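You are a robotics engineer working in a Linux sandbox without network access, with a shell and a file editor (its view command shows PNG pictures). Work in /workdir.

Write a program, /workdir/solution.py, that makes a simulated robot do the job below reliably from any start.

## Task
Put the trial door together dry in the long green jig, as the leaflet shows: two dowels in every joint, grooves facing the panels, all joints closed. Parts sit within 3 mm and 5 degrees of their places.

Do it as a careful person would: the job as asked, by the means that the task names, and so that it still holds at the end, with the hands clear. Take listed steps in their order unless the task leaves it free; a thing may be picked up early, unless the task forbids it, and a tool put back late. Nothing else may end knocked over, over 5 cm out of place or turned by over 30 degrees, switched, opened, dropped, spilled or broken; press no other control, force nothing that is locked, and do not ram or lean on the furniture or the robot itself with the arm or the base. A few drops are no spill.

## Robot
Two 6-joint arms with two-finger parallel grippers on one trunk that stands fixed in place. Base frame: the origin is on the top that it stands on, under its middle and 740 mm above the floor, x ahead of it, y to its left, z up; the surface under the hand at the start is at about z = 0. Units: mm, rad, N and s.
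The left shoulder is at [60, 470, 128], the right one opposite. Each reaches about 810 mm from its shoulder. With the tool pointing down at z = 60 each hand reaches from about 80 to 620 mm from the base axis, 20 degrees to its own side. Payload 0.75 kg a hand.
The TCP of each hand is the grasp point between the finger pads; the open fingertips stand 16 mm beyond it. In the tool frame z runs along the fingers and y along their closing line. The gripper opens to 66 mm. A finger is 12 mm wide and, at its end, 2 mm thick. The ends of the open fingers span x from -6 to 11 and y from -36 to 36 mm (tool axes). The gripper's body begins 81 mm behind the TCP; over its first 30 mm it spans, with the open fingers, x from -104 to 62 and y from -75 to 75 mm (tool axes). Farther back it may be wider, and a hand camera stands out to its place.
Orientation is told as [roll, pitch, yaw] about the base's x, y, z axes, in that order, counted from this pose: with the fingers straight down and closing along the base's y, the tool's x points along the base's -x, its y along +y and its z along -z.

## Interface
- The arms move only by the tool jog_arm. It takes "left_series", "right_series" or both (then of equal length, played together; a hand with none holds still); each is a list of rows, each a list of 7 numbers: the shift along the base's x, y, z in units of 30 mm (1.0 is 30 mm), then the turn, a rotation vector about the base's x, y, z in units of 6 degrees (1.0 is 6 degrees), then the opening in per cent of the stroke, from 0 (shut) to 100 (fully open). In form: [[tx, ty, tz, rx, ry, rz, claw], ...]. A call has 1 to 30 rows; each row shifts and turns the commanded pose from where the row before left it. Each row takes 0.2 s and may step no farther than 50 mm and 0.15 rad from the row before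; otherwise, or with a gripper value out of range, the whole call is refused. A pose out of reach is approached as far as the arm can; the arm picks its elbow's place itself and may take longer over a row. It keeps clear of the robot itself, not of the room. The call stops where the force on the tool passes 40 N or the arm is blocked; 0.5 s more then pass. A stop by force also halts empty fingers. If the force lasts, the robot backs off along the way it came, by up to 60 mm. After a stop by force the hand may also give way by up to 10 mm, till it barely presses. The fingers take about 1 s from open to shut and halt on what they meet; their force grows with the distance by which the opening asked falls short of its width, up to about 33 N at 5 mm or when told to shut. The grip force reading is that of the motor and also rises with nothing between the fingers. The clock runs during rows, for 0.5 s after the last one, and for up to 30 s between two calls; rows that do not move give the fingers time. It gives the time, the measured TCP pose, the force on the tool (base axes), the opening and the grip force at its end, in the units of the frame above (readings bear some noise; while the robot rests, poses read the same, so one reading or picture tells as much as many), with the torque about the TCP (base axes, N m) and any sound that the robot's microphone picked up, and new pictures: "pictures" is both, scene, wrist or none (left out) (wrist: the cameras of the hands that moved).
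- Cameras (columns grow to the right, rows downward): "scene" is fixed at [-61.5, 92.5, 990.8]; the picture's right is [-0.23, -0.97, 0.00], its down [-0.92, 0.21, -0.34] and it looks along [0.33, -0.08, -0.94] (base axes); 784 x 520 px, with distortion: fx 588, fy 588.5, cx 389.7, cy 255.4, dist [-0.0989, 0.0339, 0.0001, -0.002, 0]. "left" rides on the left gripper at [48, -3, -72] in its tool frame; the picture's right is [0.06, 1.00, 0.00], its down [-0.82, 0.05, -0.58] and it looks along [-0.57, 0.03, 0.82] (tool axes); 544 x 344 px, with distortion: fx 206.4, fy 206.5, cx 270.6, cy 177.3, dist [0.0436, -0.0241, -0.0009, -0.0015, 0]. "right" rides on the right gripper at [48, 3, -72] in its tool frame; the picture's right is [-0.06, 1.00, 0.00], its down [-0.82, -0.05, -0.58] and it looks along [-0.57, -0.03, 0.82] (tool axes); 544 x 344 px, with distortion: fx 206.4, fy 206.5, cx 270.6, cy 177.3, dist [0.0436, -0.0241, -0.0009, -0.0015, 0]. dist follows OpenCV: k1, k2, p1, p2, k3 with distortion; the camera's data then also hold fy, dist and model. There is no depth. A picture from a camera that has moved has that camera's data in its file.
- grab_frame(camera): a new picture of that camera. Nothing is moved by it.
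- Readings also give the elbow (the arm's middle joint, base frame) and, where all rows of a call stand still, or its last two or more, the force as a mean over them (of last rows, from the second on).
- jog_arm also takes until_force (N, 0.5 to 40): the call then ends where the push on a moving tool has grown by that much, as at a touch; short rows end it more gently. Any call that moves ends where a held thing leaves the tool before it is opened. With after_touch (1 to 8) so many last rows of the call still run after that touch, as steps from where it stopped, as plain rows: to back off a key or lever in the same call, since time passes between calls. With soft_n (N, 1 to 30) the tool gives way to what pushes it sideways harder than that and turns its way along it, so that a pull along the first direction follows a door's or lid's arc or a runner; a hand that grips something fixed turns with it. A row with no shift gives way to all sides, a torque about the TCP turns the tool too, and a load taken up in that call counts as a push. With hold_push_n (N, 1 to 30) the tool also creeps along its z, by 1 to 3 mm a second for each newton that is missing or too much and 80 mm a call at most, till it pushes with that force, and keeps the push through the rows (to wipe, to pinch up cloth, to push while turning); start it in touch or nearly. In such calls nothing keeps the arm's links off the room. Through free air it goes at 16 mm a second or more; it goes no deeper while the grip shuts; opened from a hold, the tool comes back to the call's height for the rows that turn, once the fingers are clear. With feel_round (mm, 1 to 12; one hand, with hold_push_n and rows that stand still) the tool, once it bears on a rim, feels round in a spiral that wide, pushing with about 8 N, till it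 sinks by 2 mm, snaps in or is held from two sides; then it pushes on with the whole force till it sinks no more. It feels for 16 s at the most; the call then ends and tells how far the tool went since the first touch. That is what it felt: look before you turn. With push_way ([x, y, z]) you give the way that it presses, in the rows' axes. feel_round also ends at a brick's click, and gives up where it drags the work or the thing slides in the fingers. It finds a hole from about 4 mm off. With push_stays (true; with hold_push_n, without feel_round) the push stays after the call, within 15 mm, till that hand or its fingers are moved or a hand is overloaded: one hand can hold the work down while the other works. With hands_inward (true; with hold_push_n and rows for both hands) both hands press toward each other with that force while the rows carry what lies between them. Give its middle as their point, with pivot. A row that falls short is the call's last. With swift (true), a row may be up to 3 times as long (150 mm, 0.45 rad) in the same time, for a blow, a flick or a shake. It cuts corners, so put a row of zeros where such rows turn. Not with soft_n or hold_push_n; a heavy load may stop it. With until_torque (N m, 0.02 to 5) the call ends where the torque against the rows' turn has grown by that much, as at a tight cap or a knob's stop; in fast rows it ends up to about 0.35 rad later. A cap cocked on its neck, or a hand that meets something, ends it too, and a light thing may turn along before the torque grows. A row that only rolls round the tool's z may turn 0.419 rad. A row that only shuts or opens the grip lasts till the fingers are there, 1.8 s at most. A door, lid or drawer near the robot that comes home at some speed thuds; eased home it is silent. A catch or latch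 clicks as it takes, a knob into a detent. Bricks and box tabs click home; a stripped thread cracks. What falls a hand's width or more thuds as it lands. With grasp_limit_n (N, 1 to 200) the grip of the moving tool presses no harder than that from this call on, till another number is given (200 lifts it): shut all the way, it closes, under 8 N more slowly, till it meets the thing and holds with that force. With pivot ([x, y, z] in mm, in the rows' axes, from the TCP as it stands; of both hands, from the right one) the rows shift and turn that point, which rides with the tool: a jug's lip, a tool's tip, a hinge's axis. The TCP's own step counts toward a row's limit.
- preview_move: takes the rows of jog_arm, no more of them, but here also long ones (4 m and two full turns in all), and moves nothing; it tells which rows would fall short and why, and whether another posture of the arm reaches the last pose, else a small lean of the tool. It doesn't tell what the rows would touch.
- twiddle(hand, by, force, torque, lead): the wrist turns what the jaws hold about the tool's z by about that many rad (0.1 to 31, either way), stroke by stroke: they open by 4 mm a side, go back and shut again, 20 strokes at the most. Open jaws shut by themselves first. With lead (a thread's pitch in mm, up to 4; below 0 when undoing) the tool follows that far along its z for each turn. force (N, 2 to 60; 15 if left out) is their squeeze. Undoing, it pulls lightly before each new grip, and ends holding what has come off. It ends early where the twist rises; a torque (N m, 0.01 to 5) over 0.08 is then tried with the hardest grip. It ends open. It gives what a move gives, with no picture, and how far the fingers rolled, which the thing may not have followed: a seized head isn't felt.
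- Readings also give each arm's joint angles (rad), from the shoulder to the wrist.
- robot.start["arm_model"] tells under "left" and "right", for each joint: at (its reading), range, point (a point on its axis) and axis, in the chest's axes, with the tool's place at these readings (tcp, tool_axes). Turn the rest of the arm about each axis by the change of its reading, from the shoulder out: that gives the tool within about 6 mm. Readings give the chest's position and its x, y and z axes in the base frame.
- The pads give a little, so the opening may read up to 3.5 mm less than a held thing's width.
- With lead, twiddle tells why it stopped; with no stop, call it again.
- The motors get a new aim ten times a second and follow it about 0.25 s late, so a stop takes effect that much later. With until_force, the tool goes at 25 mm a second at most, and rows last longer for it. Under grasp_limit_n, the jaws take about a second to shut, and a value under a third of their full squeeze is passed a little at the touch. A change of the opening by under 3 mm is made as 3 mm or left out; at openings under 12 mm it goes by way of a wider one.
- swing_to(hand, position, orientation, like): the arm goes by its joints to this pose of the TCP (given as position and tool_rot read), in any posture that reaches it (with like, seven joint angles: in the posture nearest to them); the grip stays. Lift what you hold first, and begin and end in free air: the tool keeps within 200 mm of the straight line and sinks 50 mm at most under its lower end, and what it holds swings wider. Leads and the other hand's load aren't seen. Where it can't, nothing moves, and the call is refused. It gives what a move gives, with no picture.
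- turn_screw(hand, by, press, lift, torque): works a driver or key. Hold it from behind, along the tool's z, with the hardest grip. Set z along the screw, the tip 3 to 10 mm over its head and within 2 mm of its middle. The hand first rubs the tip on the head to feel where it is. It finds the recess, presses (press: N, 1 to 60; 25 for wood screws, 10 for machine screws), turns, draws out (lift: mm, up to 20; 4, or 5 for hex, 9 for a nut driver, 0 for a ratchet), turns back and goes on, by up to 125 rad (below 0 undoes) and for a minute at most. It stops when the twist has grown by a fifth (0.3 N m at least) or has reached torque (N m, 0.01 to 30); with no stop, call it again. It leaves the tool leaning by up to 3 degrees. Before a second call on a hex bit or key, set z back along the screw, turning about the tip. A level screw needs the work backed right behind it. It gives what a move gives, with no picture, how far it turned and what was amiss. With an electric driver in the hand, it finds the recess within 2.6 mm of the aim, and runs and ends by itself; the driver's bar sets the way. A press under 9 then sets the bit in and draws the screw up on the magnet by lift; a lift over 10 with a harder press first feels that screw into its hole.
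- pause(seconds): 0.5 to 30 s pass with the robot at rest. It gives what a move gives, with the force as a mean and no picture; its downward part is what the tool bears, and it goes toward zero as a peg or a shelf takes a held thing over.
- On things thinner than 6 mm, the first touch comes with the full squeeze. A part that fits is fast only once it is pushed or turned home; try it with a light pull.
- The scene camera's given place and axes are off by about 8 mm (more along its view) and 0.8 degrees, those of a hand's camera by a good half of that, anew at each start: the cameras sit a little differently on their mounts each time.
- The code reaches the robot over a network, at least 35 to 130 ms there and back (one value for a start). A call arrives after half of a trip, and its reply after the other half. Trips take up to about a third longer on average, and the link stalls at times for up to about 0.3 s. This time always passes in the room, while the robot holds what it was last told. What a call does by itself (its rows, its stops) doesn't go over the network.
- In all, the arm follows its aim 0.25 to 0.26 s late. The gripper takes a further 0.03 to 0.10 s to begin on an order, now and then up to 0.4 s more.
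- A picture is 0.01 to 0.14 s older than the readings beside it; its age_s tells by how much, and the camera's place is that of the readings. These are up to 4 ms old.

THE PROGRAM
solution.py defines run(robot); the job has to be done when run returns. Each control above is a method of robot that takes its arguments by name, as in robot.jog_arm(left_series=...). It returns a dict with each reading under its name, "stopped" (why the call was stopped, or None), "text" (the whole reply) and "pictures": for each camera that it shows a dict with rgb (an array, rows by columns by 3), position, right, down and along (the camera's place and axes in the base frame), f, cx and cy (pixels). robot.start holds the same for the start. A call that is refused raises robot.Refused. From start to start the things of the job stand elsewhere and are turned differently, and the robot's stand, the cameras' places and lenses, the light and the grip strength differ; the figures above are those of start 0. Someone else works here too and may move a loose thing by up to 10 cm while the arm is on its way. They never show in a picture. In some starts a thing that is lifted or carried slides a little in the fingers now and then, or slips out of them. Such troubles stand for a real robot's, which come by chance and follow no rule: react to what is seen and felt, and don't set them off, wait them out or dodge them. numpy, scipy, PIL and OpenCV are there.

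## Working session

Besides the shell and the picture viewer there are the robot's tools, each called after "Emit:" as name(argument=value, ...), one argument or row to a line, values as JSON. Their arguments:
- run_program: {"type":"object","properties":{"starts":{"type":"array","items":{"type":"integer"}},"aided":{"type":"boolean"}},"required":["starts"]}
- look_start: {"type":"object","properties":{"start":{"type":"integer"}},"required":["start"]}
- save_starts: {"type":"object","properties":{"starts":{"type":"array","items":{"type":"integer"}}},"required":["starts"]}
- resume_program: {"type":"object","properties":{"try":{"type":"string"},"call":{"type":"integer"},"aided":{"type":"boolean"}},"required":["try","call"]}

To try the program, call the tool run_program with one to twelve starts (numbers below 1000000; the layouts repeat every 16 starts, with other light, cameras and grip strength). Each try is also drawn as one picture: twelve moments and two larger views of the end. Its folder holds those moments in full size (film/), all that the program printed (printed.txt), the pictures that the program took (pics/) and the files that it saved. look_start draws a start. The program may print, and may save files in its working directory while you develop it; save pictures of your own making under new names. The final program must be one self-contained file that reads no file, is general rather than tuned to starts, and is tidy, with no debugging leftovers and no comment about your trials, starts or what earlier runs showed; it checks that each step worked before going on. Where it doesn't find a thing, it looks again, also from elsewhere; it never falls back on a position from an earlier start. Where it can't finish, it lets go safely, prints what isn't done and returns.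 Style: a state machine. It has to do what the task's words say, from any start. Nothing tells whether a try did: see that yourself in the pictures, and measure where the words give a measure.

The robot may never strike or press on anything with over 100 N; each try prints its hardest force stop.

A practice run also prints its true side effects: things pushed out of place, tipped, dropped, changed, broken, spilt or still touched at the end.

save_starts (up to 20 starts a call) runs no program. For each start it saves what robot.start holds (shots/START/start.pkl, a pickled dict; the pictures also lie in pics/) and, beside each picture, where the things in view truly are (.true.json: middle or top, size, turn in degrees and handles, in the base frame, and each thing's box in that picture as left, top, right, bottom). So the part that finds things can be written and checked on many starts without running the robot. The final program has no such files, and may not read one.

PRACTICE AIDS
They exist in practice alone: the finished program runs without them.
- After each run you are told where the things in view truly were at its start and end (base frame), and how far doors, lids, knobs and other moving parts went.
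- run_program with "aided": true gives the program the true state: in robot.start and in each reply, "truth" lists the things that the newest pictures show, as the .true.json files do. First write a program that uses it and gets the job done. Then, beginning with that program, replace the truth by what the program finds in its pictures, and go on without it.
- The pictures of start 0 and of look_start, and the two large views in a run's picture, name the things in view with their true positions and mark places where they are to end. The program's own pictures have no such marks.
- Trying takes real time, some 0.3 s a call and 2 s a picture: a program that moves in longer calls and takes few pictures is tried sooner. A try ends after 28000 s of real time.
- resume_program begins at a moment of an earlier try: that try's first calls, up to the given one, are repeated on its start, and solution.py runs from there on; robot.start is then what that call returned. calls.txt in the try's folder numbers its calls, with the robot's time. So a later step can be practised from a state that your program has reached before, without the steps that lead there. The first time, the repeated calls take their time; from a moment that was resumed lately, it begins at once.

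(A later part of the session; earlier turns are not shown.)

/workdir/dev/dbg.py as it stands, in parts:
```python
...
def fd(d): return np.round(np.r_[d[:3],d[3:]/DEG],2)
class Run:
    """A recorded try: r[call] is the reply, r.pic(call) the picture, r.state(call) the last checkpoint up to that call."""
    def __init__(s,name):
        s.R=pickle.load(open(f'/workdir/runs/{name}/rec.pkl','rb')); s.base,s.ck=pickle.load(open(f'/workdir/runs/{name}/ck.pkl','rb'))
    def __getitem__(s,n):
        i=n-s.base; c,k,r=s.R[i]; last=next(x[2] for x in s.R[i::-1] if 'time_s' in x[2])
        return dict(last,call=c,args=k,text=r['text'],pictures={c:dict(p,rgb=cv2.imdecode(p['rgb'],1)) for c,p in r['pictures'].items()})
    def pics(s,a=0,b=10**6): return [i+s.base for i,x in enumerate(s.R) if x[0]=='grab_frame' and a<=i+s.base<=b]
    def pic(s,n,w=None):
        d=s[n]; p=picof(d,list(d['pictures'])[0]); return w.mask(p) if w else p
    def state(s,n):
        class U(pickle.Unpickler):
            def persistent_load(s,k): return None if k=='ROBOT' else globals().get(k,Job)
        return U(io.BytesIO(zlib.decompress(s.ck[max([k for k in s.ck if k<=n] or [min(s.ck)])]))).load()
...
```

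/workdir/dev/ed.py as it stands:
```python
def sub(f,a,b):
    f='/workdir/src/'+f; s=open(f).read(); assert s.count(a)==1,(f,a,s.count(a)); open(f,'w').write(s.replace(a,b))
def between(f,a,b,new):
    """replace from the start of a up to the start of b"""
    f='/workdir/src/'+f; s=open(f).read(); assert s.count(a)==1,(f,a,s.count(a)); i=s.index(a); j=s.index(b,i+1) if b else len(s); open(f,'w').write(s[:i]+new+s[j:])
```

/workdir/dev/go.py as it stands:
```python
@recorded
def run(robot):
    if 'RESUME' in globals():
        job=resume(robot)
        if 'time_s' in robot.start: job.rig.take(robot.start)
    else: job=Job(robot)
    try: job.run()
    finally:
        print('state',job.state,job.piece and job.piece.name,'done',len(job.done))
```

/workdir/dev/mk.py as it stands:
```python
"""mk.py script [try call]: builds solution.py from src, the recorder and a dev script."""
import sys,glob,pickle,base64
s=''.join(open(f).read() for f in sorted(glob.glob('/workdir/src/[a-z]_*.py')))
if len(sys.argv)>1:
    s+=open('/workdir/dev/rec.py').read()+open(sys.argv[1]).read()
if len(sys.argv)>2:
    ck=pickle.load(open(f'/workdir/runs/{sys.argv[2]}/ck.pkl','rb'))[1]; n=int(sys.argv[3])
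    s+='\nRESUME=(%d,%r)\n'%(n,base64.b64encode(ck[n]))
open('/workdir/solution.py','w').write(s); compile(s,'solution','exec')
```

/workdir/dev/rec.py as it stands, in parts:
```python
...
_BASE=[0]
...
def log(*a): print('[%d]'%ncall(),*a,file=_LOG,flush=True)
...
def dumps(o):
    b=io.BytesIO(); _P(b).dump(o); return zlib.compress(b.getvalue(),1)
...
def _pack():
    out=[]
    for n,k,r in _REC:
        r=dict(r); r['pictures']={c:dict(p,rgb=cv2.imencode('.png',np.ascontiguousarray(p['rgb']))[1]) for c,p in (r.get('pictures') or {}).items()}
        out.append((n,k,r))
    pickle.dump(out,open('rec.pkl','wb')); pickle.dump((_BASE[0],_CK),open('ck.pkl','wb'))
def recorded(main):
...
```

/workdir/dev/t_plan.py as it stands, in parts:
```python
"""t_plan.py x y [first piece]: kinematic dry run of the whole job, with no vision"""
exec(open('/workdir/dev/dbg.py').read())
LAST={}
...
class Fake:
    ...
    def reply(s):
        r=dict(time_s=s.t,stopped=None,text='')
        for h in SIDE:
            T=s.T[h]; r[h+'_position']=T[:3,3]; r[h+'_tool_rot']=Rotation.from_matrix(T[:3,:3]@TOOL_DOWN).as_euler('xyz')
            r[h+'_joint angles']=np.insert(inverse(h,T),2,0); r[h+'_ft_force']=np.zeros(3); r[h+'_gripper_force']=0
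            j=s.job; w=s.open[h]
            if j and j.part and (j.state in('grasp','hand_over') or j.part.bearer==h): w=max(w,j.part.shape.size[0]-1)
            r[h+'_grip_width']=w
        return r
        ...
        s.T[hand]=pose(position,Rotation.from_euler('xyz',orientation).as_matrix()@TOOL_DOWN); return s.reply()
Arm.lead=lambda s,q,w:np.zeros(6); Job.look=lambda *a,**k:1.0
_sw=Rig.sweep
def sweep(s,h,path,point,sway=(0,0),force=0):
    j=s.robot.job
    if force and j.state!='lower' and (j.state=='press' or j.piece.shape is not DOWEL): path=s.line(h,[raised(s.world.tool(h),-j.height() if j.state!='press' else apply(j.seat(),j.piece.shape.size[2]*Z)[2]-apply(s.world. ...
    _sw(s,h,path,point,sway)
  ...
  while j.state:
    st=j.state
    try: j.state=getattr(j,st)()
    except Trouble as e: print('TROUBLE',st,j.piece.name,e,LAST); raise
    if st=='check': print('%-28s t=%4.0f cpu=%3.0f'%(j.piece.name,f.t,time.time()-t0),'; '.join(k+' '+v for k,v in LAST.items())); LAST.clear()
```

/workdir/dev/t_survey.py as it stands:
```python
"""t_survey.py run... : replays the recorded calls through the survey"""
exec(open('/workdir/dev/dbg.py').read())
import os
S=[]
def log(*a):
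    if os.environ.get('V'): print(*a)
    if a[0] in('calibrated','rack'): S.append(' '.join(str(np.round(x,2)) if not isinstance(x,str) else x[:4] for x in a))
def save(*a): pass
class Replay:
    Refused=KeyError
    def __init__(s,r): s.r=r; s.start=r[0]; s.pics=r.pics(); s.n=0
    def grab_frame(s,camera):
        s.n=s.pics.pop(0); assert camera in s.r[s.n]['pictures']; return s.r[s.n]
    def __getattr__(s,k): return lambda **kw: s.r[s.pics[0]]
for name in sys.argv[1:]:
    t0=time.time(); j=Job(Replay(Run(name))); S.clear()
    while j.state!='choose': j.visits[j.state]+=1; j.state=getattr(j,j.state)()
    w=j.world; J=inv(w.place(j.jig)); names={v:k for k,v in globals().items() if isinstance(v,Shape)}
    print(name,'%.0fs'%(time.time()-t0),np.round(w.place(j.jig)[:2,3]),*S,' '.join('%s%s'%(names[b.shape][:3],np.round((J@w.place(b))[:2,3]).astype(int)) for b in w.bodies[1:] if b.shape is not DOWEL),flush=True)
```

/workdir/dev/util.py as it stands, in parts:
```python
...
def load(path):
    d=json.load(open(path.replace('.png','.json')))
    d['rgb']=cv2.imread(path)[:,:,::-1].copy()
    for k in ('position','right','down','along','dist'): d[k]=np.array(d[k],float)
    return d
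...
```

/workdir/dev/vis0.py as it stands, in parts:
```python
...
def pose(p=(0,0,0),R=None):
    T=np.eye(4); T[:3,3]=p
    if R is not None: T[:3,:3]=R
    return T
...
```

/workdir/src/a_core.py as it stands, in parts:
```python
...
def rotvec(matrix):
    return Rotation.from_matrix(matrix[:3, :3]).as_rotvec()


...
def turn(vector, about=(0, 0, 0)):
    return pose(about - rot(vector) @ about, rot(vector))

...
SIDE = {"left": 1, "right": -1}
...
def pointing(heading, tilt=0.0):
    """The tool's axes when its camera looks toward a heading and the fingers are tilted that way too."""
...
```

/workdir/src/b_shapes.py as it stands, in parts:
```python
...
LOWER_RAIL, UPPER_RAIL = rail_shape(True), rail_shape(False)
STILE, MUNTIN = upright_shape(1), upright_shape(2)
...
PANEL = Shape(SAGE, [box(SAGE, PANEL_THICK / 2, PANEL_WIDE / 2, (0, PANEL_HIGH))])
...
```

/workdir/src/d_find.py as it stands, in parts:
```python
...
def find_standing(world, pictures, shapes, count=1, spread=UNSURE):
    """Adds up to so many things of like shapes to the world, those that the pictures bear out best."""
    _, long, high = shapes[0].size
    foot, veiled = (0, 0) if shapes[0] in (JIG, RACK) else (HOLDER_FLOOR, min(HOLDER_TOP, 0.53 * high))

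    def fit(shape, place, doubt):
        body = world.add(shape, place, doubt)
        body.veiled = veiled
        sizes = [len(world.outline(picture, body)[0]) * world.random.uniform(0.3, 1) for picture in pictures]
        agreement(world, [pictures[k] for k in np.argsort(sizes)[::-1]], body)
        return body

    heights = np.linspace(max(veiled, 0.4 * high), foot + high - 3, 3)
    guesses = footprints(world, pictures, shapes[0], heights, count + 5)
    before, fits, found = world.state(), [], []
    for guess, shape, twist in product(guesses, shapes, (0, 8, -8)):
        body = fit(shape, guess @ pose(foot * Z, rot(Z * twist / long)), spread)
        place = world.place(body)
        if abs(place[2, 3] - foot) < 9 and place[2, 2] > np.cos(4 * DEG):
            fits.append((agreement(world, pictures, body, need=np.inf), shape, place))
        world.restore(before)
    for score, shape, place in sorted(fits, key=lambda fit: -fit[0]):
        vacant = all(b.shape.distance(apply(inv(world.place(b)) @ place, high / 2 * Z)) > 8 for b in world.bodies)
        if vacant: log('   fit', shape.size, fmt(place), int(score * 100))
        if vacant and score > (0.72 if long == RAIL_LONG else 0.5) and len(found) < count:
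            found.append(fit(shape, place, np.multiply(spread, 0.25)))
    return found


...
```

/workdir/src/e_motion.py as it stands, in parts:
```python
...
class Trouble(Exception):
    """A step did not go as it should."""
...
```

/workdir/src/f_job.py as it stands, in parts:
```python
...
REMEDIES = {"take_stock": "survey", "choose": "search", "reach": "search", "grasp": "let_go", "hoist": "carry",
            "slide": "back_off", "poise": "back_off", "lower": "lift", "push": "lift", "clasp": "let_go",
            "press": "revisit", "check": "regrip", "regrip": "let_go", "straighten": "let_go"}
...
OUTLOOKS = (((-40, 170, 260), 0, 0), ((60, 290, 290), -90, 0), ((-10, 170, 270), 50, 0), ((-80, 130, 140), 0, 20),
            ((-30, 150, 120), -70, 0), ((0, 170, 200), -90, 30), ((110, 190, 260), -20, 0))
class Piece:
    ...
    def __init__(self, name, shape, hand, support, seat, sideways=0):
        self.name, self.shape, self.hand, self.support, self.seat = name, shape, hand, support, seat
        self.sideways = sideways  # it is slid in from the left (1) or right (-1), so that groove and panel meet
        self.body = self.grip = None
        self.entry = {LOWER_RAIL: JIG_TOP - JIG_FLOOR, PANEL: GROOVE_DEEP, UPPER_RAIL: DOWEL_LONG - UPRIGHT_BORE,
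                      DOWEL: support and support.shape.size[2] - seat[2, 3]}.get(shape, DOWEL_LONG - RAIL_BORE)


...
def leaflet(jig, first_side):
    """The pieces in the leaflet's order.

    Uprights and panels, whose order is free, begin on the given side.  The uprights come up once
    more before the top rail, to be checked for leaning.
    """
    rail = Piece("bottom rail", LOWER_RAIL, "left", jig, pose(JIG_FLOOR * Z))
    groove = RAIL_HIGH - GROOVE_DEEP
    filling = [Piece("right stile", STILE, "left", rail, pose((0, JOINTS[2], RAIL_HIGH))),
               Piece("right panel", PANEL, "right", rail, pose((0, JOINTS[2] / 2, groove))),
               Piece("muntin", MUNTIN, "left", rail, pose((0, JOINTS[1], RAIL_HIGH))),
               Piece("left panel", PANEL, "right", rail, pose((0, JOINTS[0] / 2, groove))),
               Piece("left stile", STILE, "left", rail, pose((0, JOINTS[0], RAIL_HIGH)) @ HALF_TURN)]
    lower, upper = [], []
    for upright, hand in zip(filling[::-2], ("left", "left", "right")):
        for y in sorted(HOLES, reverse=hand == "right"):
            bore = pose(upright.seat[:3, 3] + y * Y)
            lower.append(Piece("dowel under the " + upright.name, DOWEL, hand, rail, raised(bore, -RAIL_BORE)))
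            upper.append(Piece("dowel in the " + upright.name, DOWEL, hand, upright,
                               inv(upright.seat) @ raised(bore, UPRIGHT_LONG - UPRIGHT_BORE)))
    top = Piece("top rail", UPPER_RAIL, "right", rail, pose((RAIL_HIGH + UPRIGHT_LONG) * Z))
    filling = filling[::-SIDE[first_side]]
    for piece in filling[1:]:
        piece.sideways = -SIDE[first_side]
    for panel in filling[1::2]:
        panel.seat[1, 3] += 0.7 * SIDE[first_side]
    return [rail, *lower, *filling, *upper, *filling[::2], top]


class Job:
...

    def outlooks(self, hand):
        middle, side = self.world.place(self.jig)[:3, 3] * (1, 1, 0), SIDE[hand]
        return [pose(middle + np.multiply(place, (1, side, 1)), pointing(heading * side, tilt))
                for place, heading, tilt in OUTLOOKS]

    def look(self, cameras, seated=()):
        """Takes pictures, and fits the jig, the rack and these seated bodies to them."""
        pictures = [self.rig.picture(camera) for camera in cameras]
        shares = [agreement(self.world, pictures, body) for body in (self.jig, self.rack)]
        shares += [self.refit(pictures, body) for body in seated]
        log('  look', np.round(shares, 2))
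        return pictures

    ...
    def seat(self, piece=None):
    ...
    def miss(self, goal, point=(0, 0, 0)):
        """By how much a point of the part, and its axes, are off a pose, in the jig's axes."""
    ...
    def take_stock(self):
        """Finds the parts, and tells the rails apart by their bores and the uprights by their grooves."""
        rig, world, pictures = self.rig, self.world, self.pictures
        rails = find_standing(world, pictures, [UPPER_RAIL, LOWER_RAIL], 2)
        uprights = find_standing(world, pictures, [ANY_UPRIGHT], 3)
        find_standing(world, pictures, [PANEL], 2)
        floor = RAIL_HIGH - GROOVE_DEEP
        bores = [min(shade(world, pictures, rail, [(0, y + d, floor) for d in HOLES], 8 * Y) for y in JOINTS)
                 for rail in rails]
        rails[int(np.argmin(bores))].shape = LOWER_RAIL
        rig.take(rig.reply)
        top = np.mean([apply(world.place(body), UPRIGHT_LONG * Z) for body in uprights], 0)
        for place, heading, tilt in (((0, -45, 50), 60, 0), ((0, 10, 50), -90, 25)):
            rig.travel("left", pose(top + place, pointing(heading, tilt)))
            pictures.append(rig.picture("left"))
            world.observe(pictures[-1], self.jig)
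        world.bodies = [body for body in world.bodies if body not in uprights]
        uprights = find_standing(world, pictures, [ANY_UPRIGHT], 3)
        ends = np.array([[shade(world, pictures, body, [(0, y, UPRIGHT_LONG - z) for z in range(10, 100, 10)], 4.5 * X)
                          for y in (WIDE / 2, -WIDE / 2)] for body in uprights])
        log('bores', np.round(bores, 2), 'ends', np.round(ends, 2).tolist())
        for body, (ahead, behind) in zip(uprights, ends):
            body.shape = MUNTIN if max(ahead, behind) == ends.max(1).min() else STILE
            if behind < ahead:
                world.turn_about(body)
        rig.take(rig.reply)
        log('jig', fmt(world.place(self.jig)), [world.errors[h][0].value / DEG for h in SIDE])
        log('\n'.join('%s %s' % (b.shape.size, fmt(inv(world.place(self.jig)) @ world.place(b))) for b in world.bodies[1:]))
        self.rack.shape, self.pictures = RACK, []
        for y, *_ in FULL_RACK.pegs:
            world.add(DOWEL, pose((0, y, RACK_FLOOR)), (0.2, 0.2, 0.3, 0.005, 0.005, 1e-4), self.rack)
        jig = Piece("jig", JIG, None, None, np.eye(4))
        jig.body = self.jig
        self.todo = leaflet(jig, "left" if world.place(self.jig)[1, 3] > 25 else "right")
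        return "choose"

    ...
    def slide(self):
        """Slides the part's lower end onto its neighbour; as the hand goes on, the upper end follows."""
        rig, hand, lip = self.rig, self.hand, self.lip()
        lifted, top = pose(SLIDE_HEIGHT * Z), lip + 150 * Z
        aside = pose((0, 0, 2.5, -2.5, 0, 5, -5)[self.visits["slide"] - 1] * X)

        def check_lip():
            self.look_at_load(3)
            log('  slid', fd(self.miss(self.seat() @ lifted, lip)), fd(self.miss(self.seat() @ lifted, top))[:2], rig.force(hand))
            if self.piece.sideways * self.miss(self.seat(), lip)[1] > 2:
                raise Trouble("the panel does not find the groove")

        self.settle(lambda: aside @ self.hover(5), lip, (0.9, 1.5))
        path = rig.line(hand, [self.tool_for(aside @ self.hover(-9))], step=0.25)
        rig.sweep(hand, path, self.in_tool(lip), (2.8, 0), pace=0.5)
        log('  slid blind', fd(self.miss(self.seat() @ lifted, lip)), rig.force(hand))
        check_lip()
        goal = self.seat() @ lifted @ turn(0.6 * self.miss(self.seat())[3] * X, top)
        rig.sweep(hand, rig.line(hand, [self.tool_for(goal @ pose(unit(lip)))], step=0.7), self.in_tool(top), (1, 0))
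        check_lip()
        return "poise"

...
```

```bash
cd /workdir
ls runs/029_*/rec.pkl runs/028_*/rec.pkl | tr '\n' ' '; OMP_NUM_THREADS=1 V=1 timeout 300 python3 dev/t_survey.py 029_start13 | cut -c1-150 | head -50
```

```text
runs/028_start0/rec.pkl runs/028_start1/rec.pkl runs/028_start10/rec.pkl runs/028_start11/rec.pkl runs/028_start2/rec.pkl runs/028_start3/rec.pkl runs/028_start4/rec.pkl runs/028_start6/rec.pkl runs/028_start7/rec.pkl runs/028_start8/rec.pkl runs/028_start9/rec.pkl runs/029_start0/rec.pkl runs/029_start13/rec.pkl runs/029_start2/rec.pkl runs/029_start4/rec.pkl runs/029_start5/rec.pkl runs/029_start7/rec.pkl runs/029_start8/rec.pkl    fit [ 79.  400.4  36.1] [323.3  -2.   -5.8] [-0.03 -0.    0.36] 92
   fit [ 79.  400.4  36.1] [ 261. -332.    0.] [ 0.    0.   85.57] 21
   fit [ 79.  400.4  36.1] [ 261. -332.    0.] [ 0.    0.   86.72] 19
   fit [ 79.  400.4  36.1] [ 477. -344.    0.] [ 0.    0.   86.72] 18
   fit [ 79.  400.4  36.1] [ 477. -344.    0.] [ 0.    0.   87.86] 18
   fit [ 79.  400.4  36.1] [ 261. -332.    0.] [ 0.    0.   87.86] 18
   fit [ 79.  400.4  36.1] [ 477. -344.    0.] [ 0.    0.   85.57] 16
   fit [ 79.  400.4  36.1] [ 423. -413.    0.] [ 0.    0.   79.85] 12
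   fit [ 79.  400.4  36.1] [ 423. -413.    0.] [ 0.    0.   80.99] 10
   fit [ 79.  400.4  36.1] [ 423. -413.    0.] [ 0.   0.  78.7] 10
   fit [ 24. 351.  20.] [222.5  -1.    0.1] [0.   0.   0.34] 76
   fit [ 24. 351.  20.] [357. 304.   0.] [ 0.   0.  88.8] 35
   fit [ 24. 351.  20.] [357. 304.   0.] [ 0.    0.   91.41] 35
   fit [ 24. 351.  20.] [357. 304.   0.] [ 0.    0.   90.11] 35
   fit [ 24. 351.  20.] [ 306. -317.    0.] [ 0.    0.   94.02] 26
   fit [ 24. 351.  20.] [ 306. -317.    0.] [ 0.    0.   92.72] 23
   fit [ 24. 351.  20.] [231. 193.   0.] [  0.     0.   175.32] 22
   fit [ 24. 351.  20.] [231. 193.   0.] [  0.     0.   176.62] 20
   fit [ 24. 351.  20.] [231. 193.   0.] [  0.     0.   174.01] 20
   fit [ 24. 351.  20.] [ 306. -317.    0.] [ 0.    0.   95.33] 11
   fit [ 24. 351.  20.] [204. 196.   0.] [0.   0.   9.14] 9
   fit [ 24. 351.  20.] [204. 196.   0.] [0.   0.   7.84] 8
   fit [ 24. 351.  20.] [204. 196.   0.] [0.   0.   6.53] 7
    lead left [ 1.  1. -1. -1.  1.  1.] [ 1.1   1.07 -1.26 -0.27  0.34  1.06]
    lead right [ 1.  1. -1. -1.  1.  1.] [-0.7  -1.8   2.45  0.07 -0.87 -0.69]
    lead left [-1.  1. -1. -1.  1. -1.] [ 2.46 -0.94  1.4  -1.75 -3.84  0.54]
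    lead right [-1.  1. -1.  1.  1. -1.] [ 0.33 -1.68  2.57  0.73 -4.41 -0.31]
    lead left [ 1.  1. -1. -1.  1.  1.] [ 1.97 -0.87  1.57 -0.92 -4.26  0.16]
    lead right [ 1.  1. -1. -1. -1.  1.] [ 0.78 -1.75  2.59  0.96 -3.98  0.37]
    lead left [ 1.  1.  1. -1. -1. -1.] [ 1.76 -0.75  0.68 -1.26 -3.37 -0.36]
    lead right [ 1.  1.  1. -1. -1. -1.] [ 0.88 -0.81  0.71  0.57 -3.09  0.31]
    lead left [-1.  1. -1.  1.  1. -1.] [ 1.71 -0.69  1.42 -0.97 -3.85 -0.06]
    lead right [-1.  1. -1.  1.  1. -1.] [ 0.76 -1.03  1.15  0.85 -3.28 -0.09]
    lead left [-1. -1.  1.  1. -1. -1.] [ 1.38 -0.52  1.33 -0.62 -4.21 -0.29]
    lead right [-1. -1.  1.  1. -1. -1.] [ 0.37 -1.05  1.21  0.86 -3.56 -0.  ]
    lead left [-1.  1. -1. -1.  1.  1.] [ 1.17 -1.01  1.91 -0.78 -4.08 -0.26]
    lead right [-1.  1. -1. -1.  1.  1.] [ 0.35 -2.57  4.01  0.73 -5.04 -0.27]
calibrated 0.86
calibrated 0.78
rack (np.float64(0.7574850299401198), 0) scene 0.86
   fit [ 12. 346.  42.] [ 379.7 -248.4    5.4] [-0.03  0.79 90.05] 91
   fit [ 12. 346.  42.] [379.  248.8   5.5] [ 0.19 -1.   90.21] 71
   fit [ 12. 346.  42.] [378.9 248.8   5.4] [ 0.21 -0.98 90.22] 71
   fit [ 12. 346.  42.] [378.9 248.8   5.5] [ 0.2  -0.99 90.22] 71
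   fit [ 12. 346.  42.] [376.2 243.5   3.1] [ 0.01  0.53 90.33] 61
   fit [ 12. 346.  42.] [376.  243.5   3.2] [ 0.01  0.53 90.3 ] 61
   fit [ 12. 346.  42.] [376.4 243.3   2. ] [ 0.02  0.41 90.22] 61
   fit [ 12. 346.  42.] [ 567.3 -247.9    6.3] [-0.34  0.64 90.17] 52
   fit [ 12. 346.  42.] [ 567.2 -247.9    6.3] [-0.35  0.59 90.16] 52
   fit [ 12. 346.  42.] [ 569.1 -248.1    5.7] [-0.05  0.58 90.12] 51
```

```bash
cd /workdir && cat > /tmp/e2.py <<'EOF'
exec(open('/workdir/dev/ed.py').read())
F='f_job.py'
sub('d_find.py','(0.72 if long','(0.62 if long')
sub('d_find.py',"        if vacant: log(","        if vacant and score > 0.45: log(")
sub(F,'''        find_standing(world, pictures, [PANEL], 2)
''','''        panels = find_standing(world, pictures, [PANEL], 2)
        if len(rails + uprights + panels) < 7:
            raise Trouble("not all parts are seen")
''')
sub(F,'''        ends = np.array([[shade''','''        if len(uprights) < 3:
            raise Trouble("not all uprights are seen")
        ends = np.array([[shade''')
between(F,'    def outlooks(','    def look(','''    def outlooks(self, hand):
        """The poses to look round from; each time that they are used again they differ."""
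        middle, side = self.world.place(self.jig)[:3, 3] * (1, 1, 0), SIDE[hand]
        again = (0, 1, -1)[(self.visits["survey"] + self.visits["search"] - 1) % 3]
        return [pose(middle + np.multiply(place, (1, side, 1)) + 15 * again * X, pointing((heading + 10 * again) * side, tilt))
                for place, heading, tilt in OUTLOOKS]

''')
sub(F,'''        self.todo = leaflet(jig,''','''        self.visits, self.todo = Counter(), leaflet(jig,''')
s=open('/workdir/dev/rec.py').read()
s=s.replace("pickle.dump(out,open('rec.pkl','wb')); pickle.dump((_BASE[0],_CK),open('ck.pkl','wb'))",
"""for name,o in (('rec',out),('ck',(_BASE[0],_CK))):
        b=pickle.dumps(o)
        for i in range(0,len(b),30000000): open('%s.%02d'%(name,i//30000000),'wb').write(b[i:i+30000000])""")
open('/workdir/dev/rec.py','w').write(s)
s=open('/workdir/dev/dbg.py').read()
s=s.replace("class Run:","""def unpack(run,name):
    return pickle.loads(b''.join(open(f,'rb').read() for f in sorted(glob.glob(f'/workdir/runs/{run}/{name}.*'))))
class Run:""").replace("s.R=pickle.load(open(f'/workdir/runs/{name}/rec.pkl','rb')); s.base,s.ck=pickle.load(open(f'/workdir/runs/{name}/ck.pkl','rb'))","s.R=unpack(name,'rec'); s.base,s.ck=unpack(name,'ck')")
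open('/workdir/dev/dbg.py','w').write(s)
s=open('/workdir/dev/mk.py').read()
s=s.replace("pickle.load(open(f'/workdir/runs/{sys.argv[2]}/ck.pkl','rb'))","pickle.loads(b''.join(open(f,'rb').read() for f in sorted(glob.glob(f'/workdir/runs/{sys.argv[2]}/ck.*'))))")
open('/workdir/dev/mk.py','w').write(s)
s=open('/workdir/dev/t_plan.py').read()
s=s.replace("Job.look=lambda *a,**k:1.0","Job.look=lambda *a,**k:[]; track=lambda *a,**k:1.0")
s=s.replace("sway=(0,0),force=0):","sway=(0,0),force=0,**k):").replace("if force and j.state!='lower' and","if force and j.state not in('lower','clasp') and")
s=s.replace("j.state in('grasp','hand_over')","j.state in('grasp','straighten','clasp')")
s=s.replace("    st=j.state\n","    st=j.state; j.visits[st]+=1\n    if st=='check' and j.piece.shape in(STILE,MUNTIN) and j.piece in j.done and not j.visits['straighten']: st=j.state='straighten'\n    if st=='check' and j.piece.shape is UPPER_RAIL and not j.visits['clasp']: st=j.state='clasp'; j.visits[st]+=1\n")
open('/workdir/dev/t_plan.py','w').write(s)
EOF
python3 /tmp/e2.py; grep -n "rec.pkl\|ck.pkl" dev/*.py dev/l? | grep -v "^dev/[exf][0-9]" | cut -c1-140; export OMP_NUM_THREADS=1; (timeout 500 dev/tp 320 0 right > /tmp/o1 &  timeout 500 dev/tp 320 99 left > /tmp/o2; wait); cat /tmp/o1 /tmp/o2
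```

```text
dev/dbg.py:21:    R=pickle.load(open(f'/workdir/runs/{run}/rec.pkl','rb')); out=[]; last=None
dev/moves.py:6:    R=pickle.load(open(d+'/rec.pkl','rb')); free=set((int(m[1]),m[2]) for m in re.finditer(r'\[(\d+)\] +lead (\w+)',open(d+'/
dev/sid.py:4:    R=pickle.load(open(f'/workdir/runs/{name}/rec.pkl','rb')); st={}
== 320 0 right
bottom rail                  t=  46 cpu=  1 grip left 13 -5 0 4.4 52; watch right 180 57 72 12
right stile                  t= 453 cpu=  8 grip left 20 0 54 39.6 48; watch right 180 57 72 34
right panel                  t= 537 cpu= 10 grip right 20 0 12 30.9 49; watch left 180 45 72 12
muntin                       t= 614 cpu= 11 grip left 20 0 9 16.8 47; watch right 180 45 72 34
left panel                   t= 688 cpu= 14 grip right 12 0 45 6.2 45; watch left 180 45 72 12
TROUBLE slide left stile the panel does not find the groove {'grip left': '20 0 0 11.7 60', 'watch right': '180 45 82 12'}
Trouble: the panel does not find the groove
```

```bash
cd /workdir && cat > /tmp/e3.py <<'EOF'
exec(open('/workdir/dev/ed.py').read())
F='f_job.py'
sub(F,"# it is slid in from the left (1) or right (-1), so that groove and panel meet","# it is slid in from its own +y (1) or -y (-1), so that groove and panel meet")
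sub(F,"piece.sideways = -SIDE[first_side]\n","piece.sideways = -SIDE[first_side] * round(piece.seat[1, 1])\n")
sub(F,"if self.piece.sideways * self.miss(self.seat(), lip)[1] > 2:","if self.miss(self.seat(), lip)[:3] @ self.seat()[:3, 1] * self.piece.sideways > 2:")
s=open('/workdir/dev/t_plan.py').read()
s=s.replace("for k,v in LAST.items())); LAST","for k,v in LAST.items()),flush=True); LAST")
open('/workdir/dev/t_plan.py','w').write(s)
EOF
python3 /tmp/e3.py; pkill -f t_plan; export OMP_NUM_THREADS=1; (timeout 120 python3 dev/t_plan.py 320 0 right > /tmp/o1 2>&1 &  timeout 120 python3 dev/t_plan.py 320 99 left > /tmp/o2 2>&1; wait); cat /tmp/o1 /tmp/o2 | grep -v "dowel under" | cut -c1-160
```

```text
bottom rail                  t=  46 cpu=  1 grip left 13 -5 0 4.4 52; watch right 180 57 72 12
right stile                  t= 453 cpu=  8 grip left 20 0 54 39.6 48; watch right 180 57 72 34
right panel                  t= 537 cpu= 10 grip right 20 0 12 30.9 49; watch left 180 45 72 12
muntin                       t= 614 cpu= 11 grip left 20 0 9 16.8 47; watch right 180 45 72 34
left panel                   t= 688 cpu= 15 grip right 12 0 45 6.2 45; watch left 180 45 72 12
TROUBLE slide left stile the panel does not find the groove {'grip left': '20 0 0 14.6 78', 'watch right': '180 45 72 34'}
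Traceback (most recent call last):
  File "/workdir/dev/t_plan.py", line 53, in <module>
    try: j.state=getattr(j,st)()
                 ~~~~~~~~~~~~~^^
  File "<string>", line 1550, in slide
  File "<string>", line 1541, in check_lip
Trouble: the panel does not find the groove
bottom rail                  t=  45 cpu=  2 grip left 13 -5 0 4.4 84; watch right 180 57 72 12
left stile                   t= 432 cpu=  9 grip left 20 0 0 42.0 87; watch right 180 45 72 12
left panel                   t= 499 cpu= 10 grip right 20 0 51 21.5 52; watch left 210 22 60 12
muntin                       t= 580 cpu= 13 grip left 20 0 6 14.1 49; watch right 180 45 72 12
right panel                  t= 648 cpu= 15 grip right 20 0 15 49.4 48; watch left 180 45 72 34
right stile                  t= 736 cpu= 18 grip left 20 0 39 3.6 46; watch right 180 45 72 12
dowel in the left stile      t= 787 cpu= 19 grip left 11 0 0 5.2 80; watch right 180 45 72 12; press left 3.0
dowel in the left stile      t= 853 cpu= 20 grip left 11 0 0 5.2 83; watch right 180 45 82 12; press left 3.0
dowel in the muntin          t= 916 cpu= 20 grip left 11 0 6 5.1 51; watch right 180 45 72 12; press left 6.1
dowel in the muntin          t= 977 cpu= 21 grip left 11 0 0 5.2 50; watch right 180 45 72 12; press left 3.0
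dowel in the right stile     t=1030 cpu= 22 grip right 11 0 15 4.9 48; watch left 180 45 72 12; press right 6.5
dowel in the right stile     t=1086 cpu= 22 grip right 11 0 12 5.0 51; watch left 180 45 72 12; press right 6.5
```

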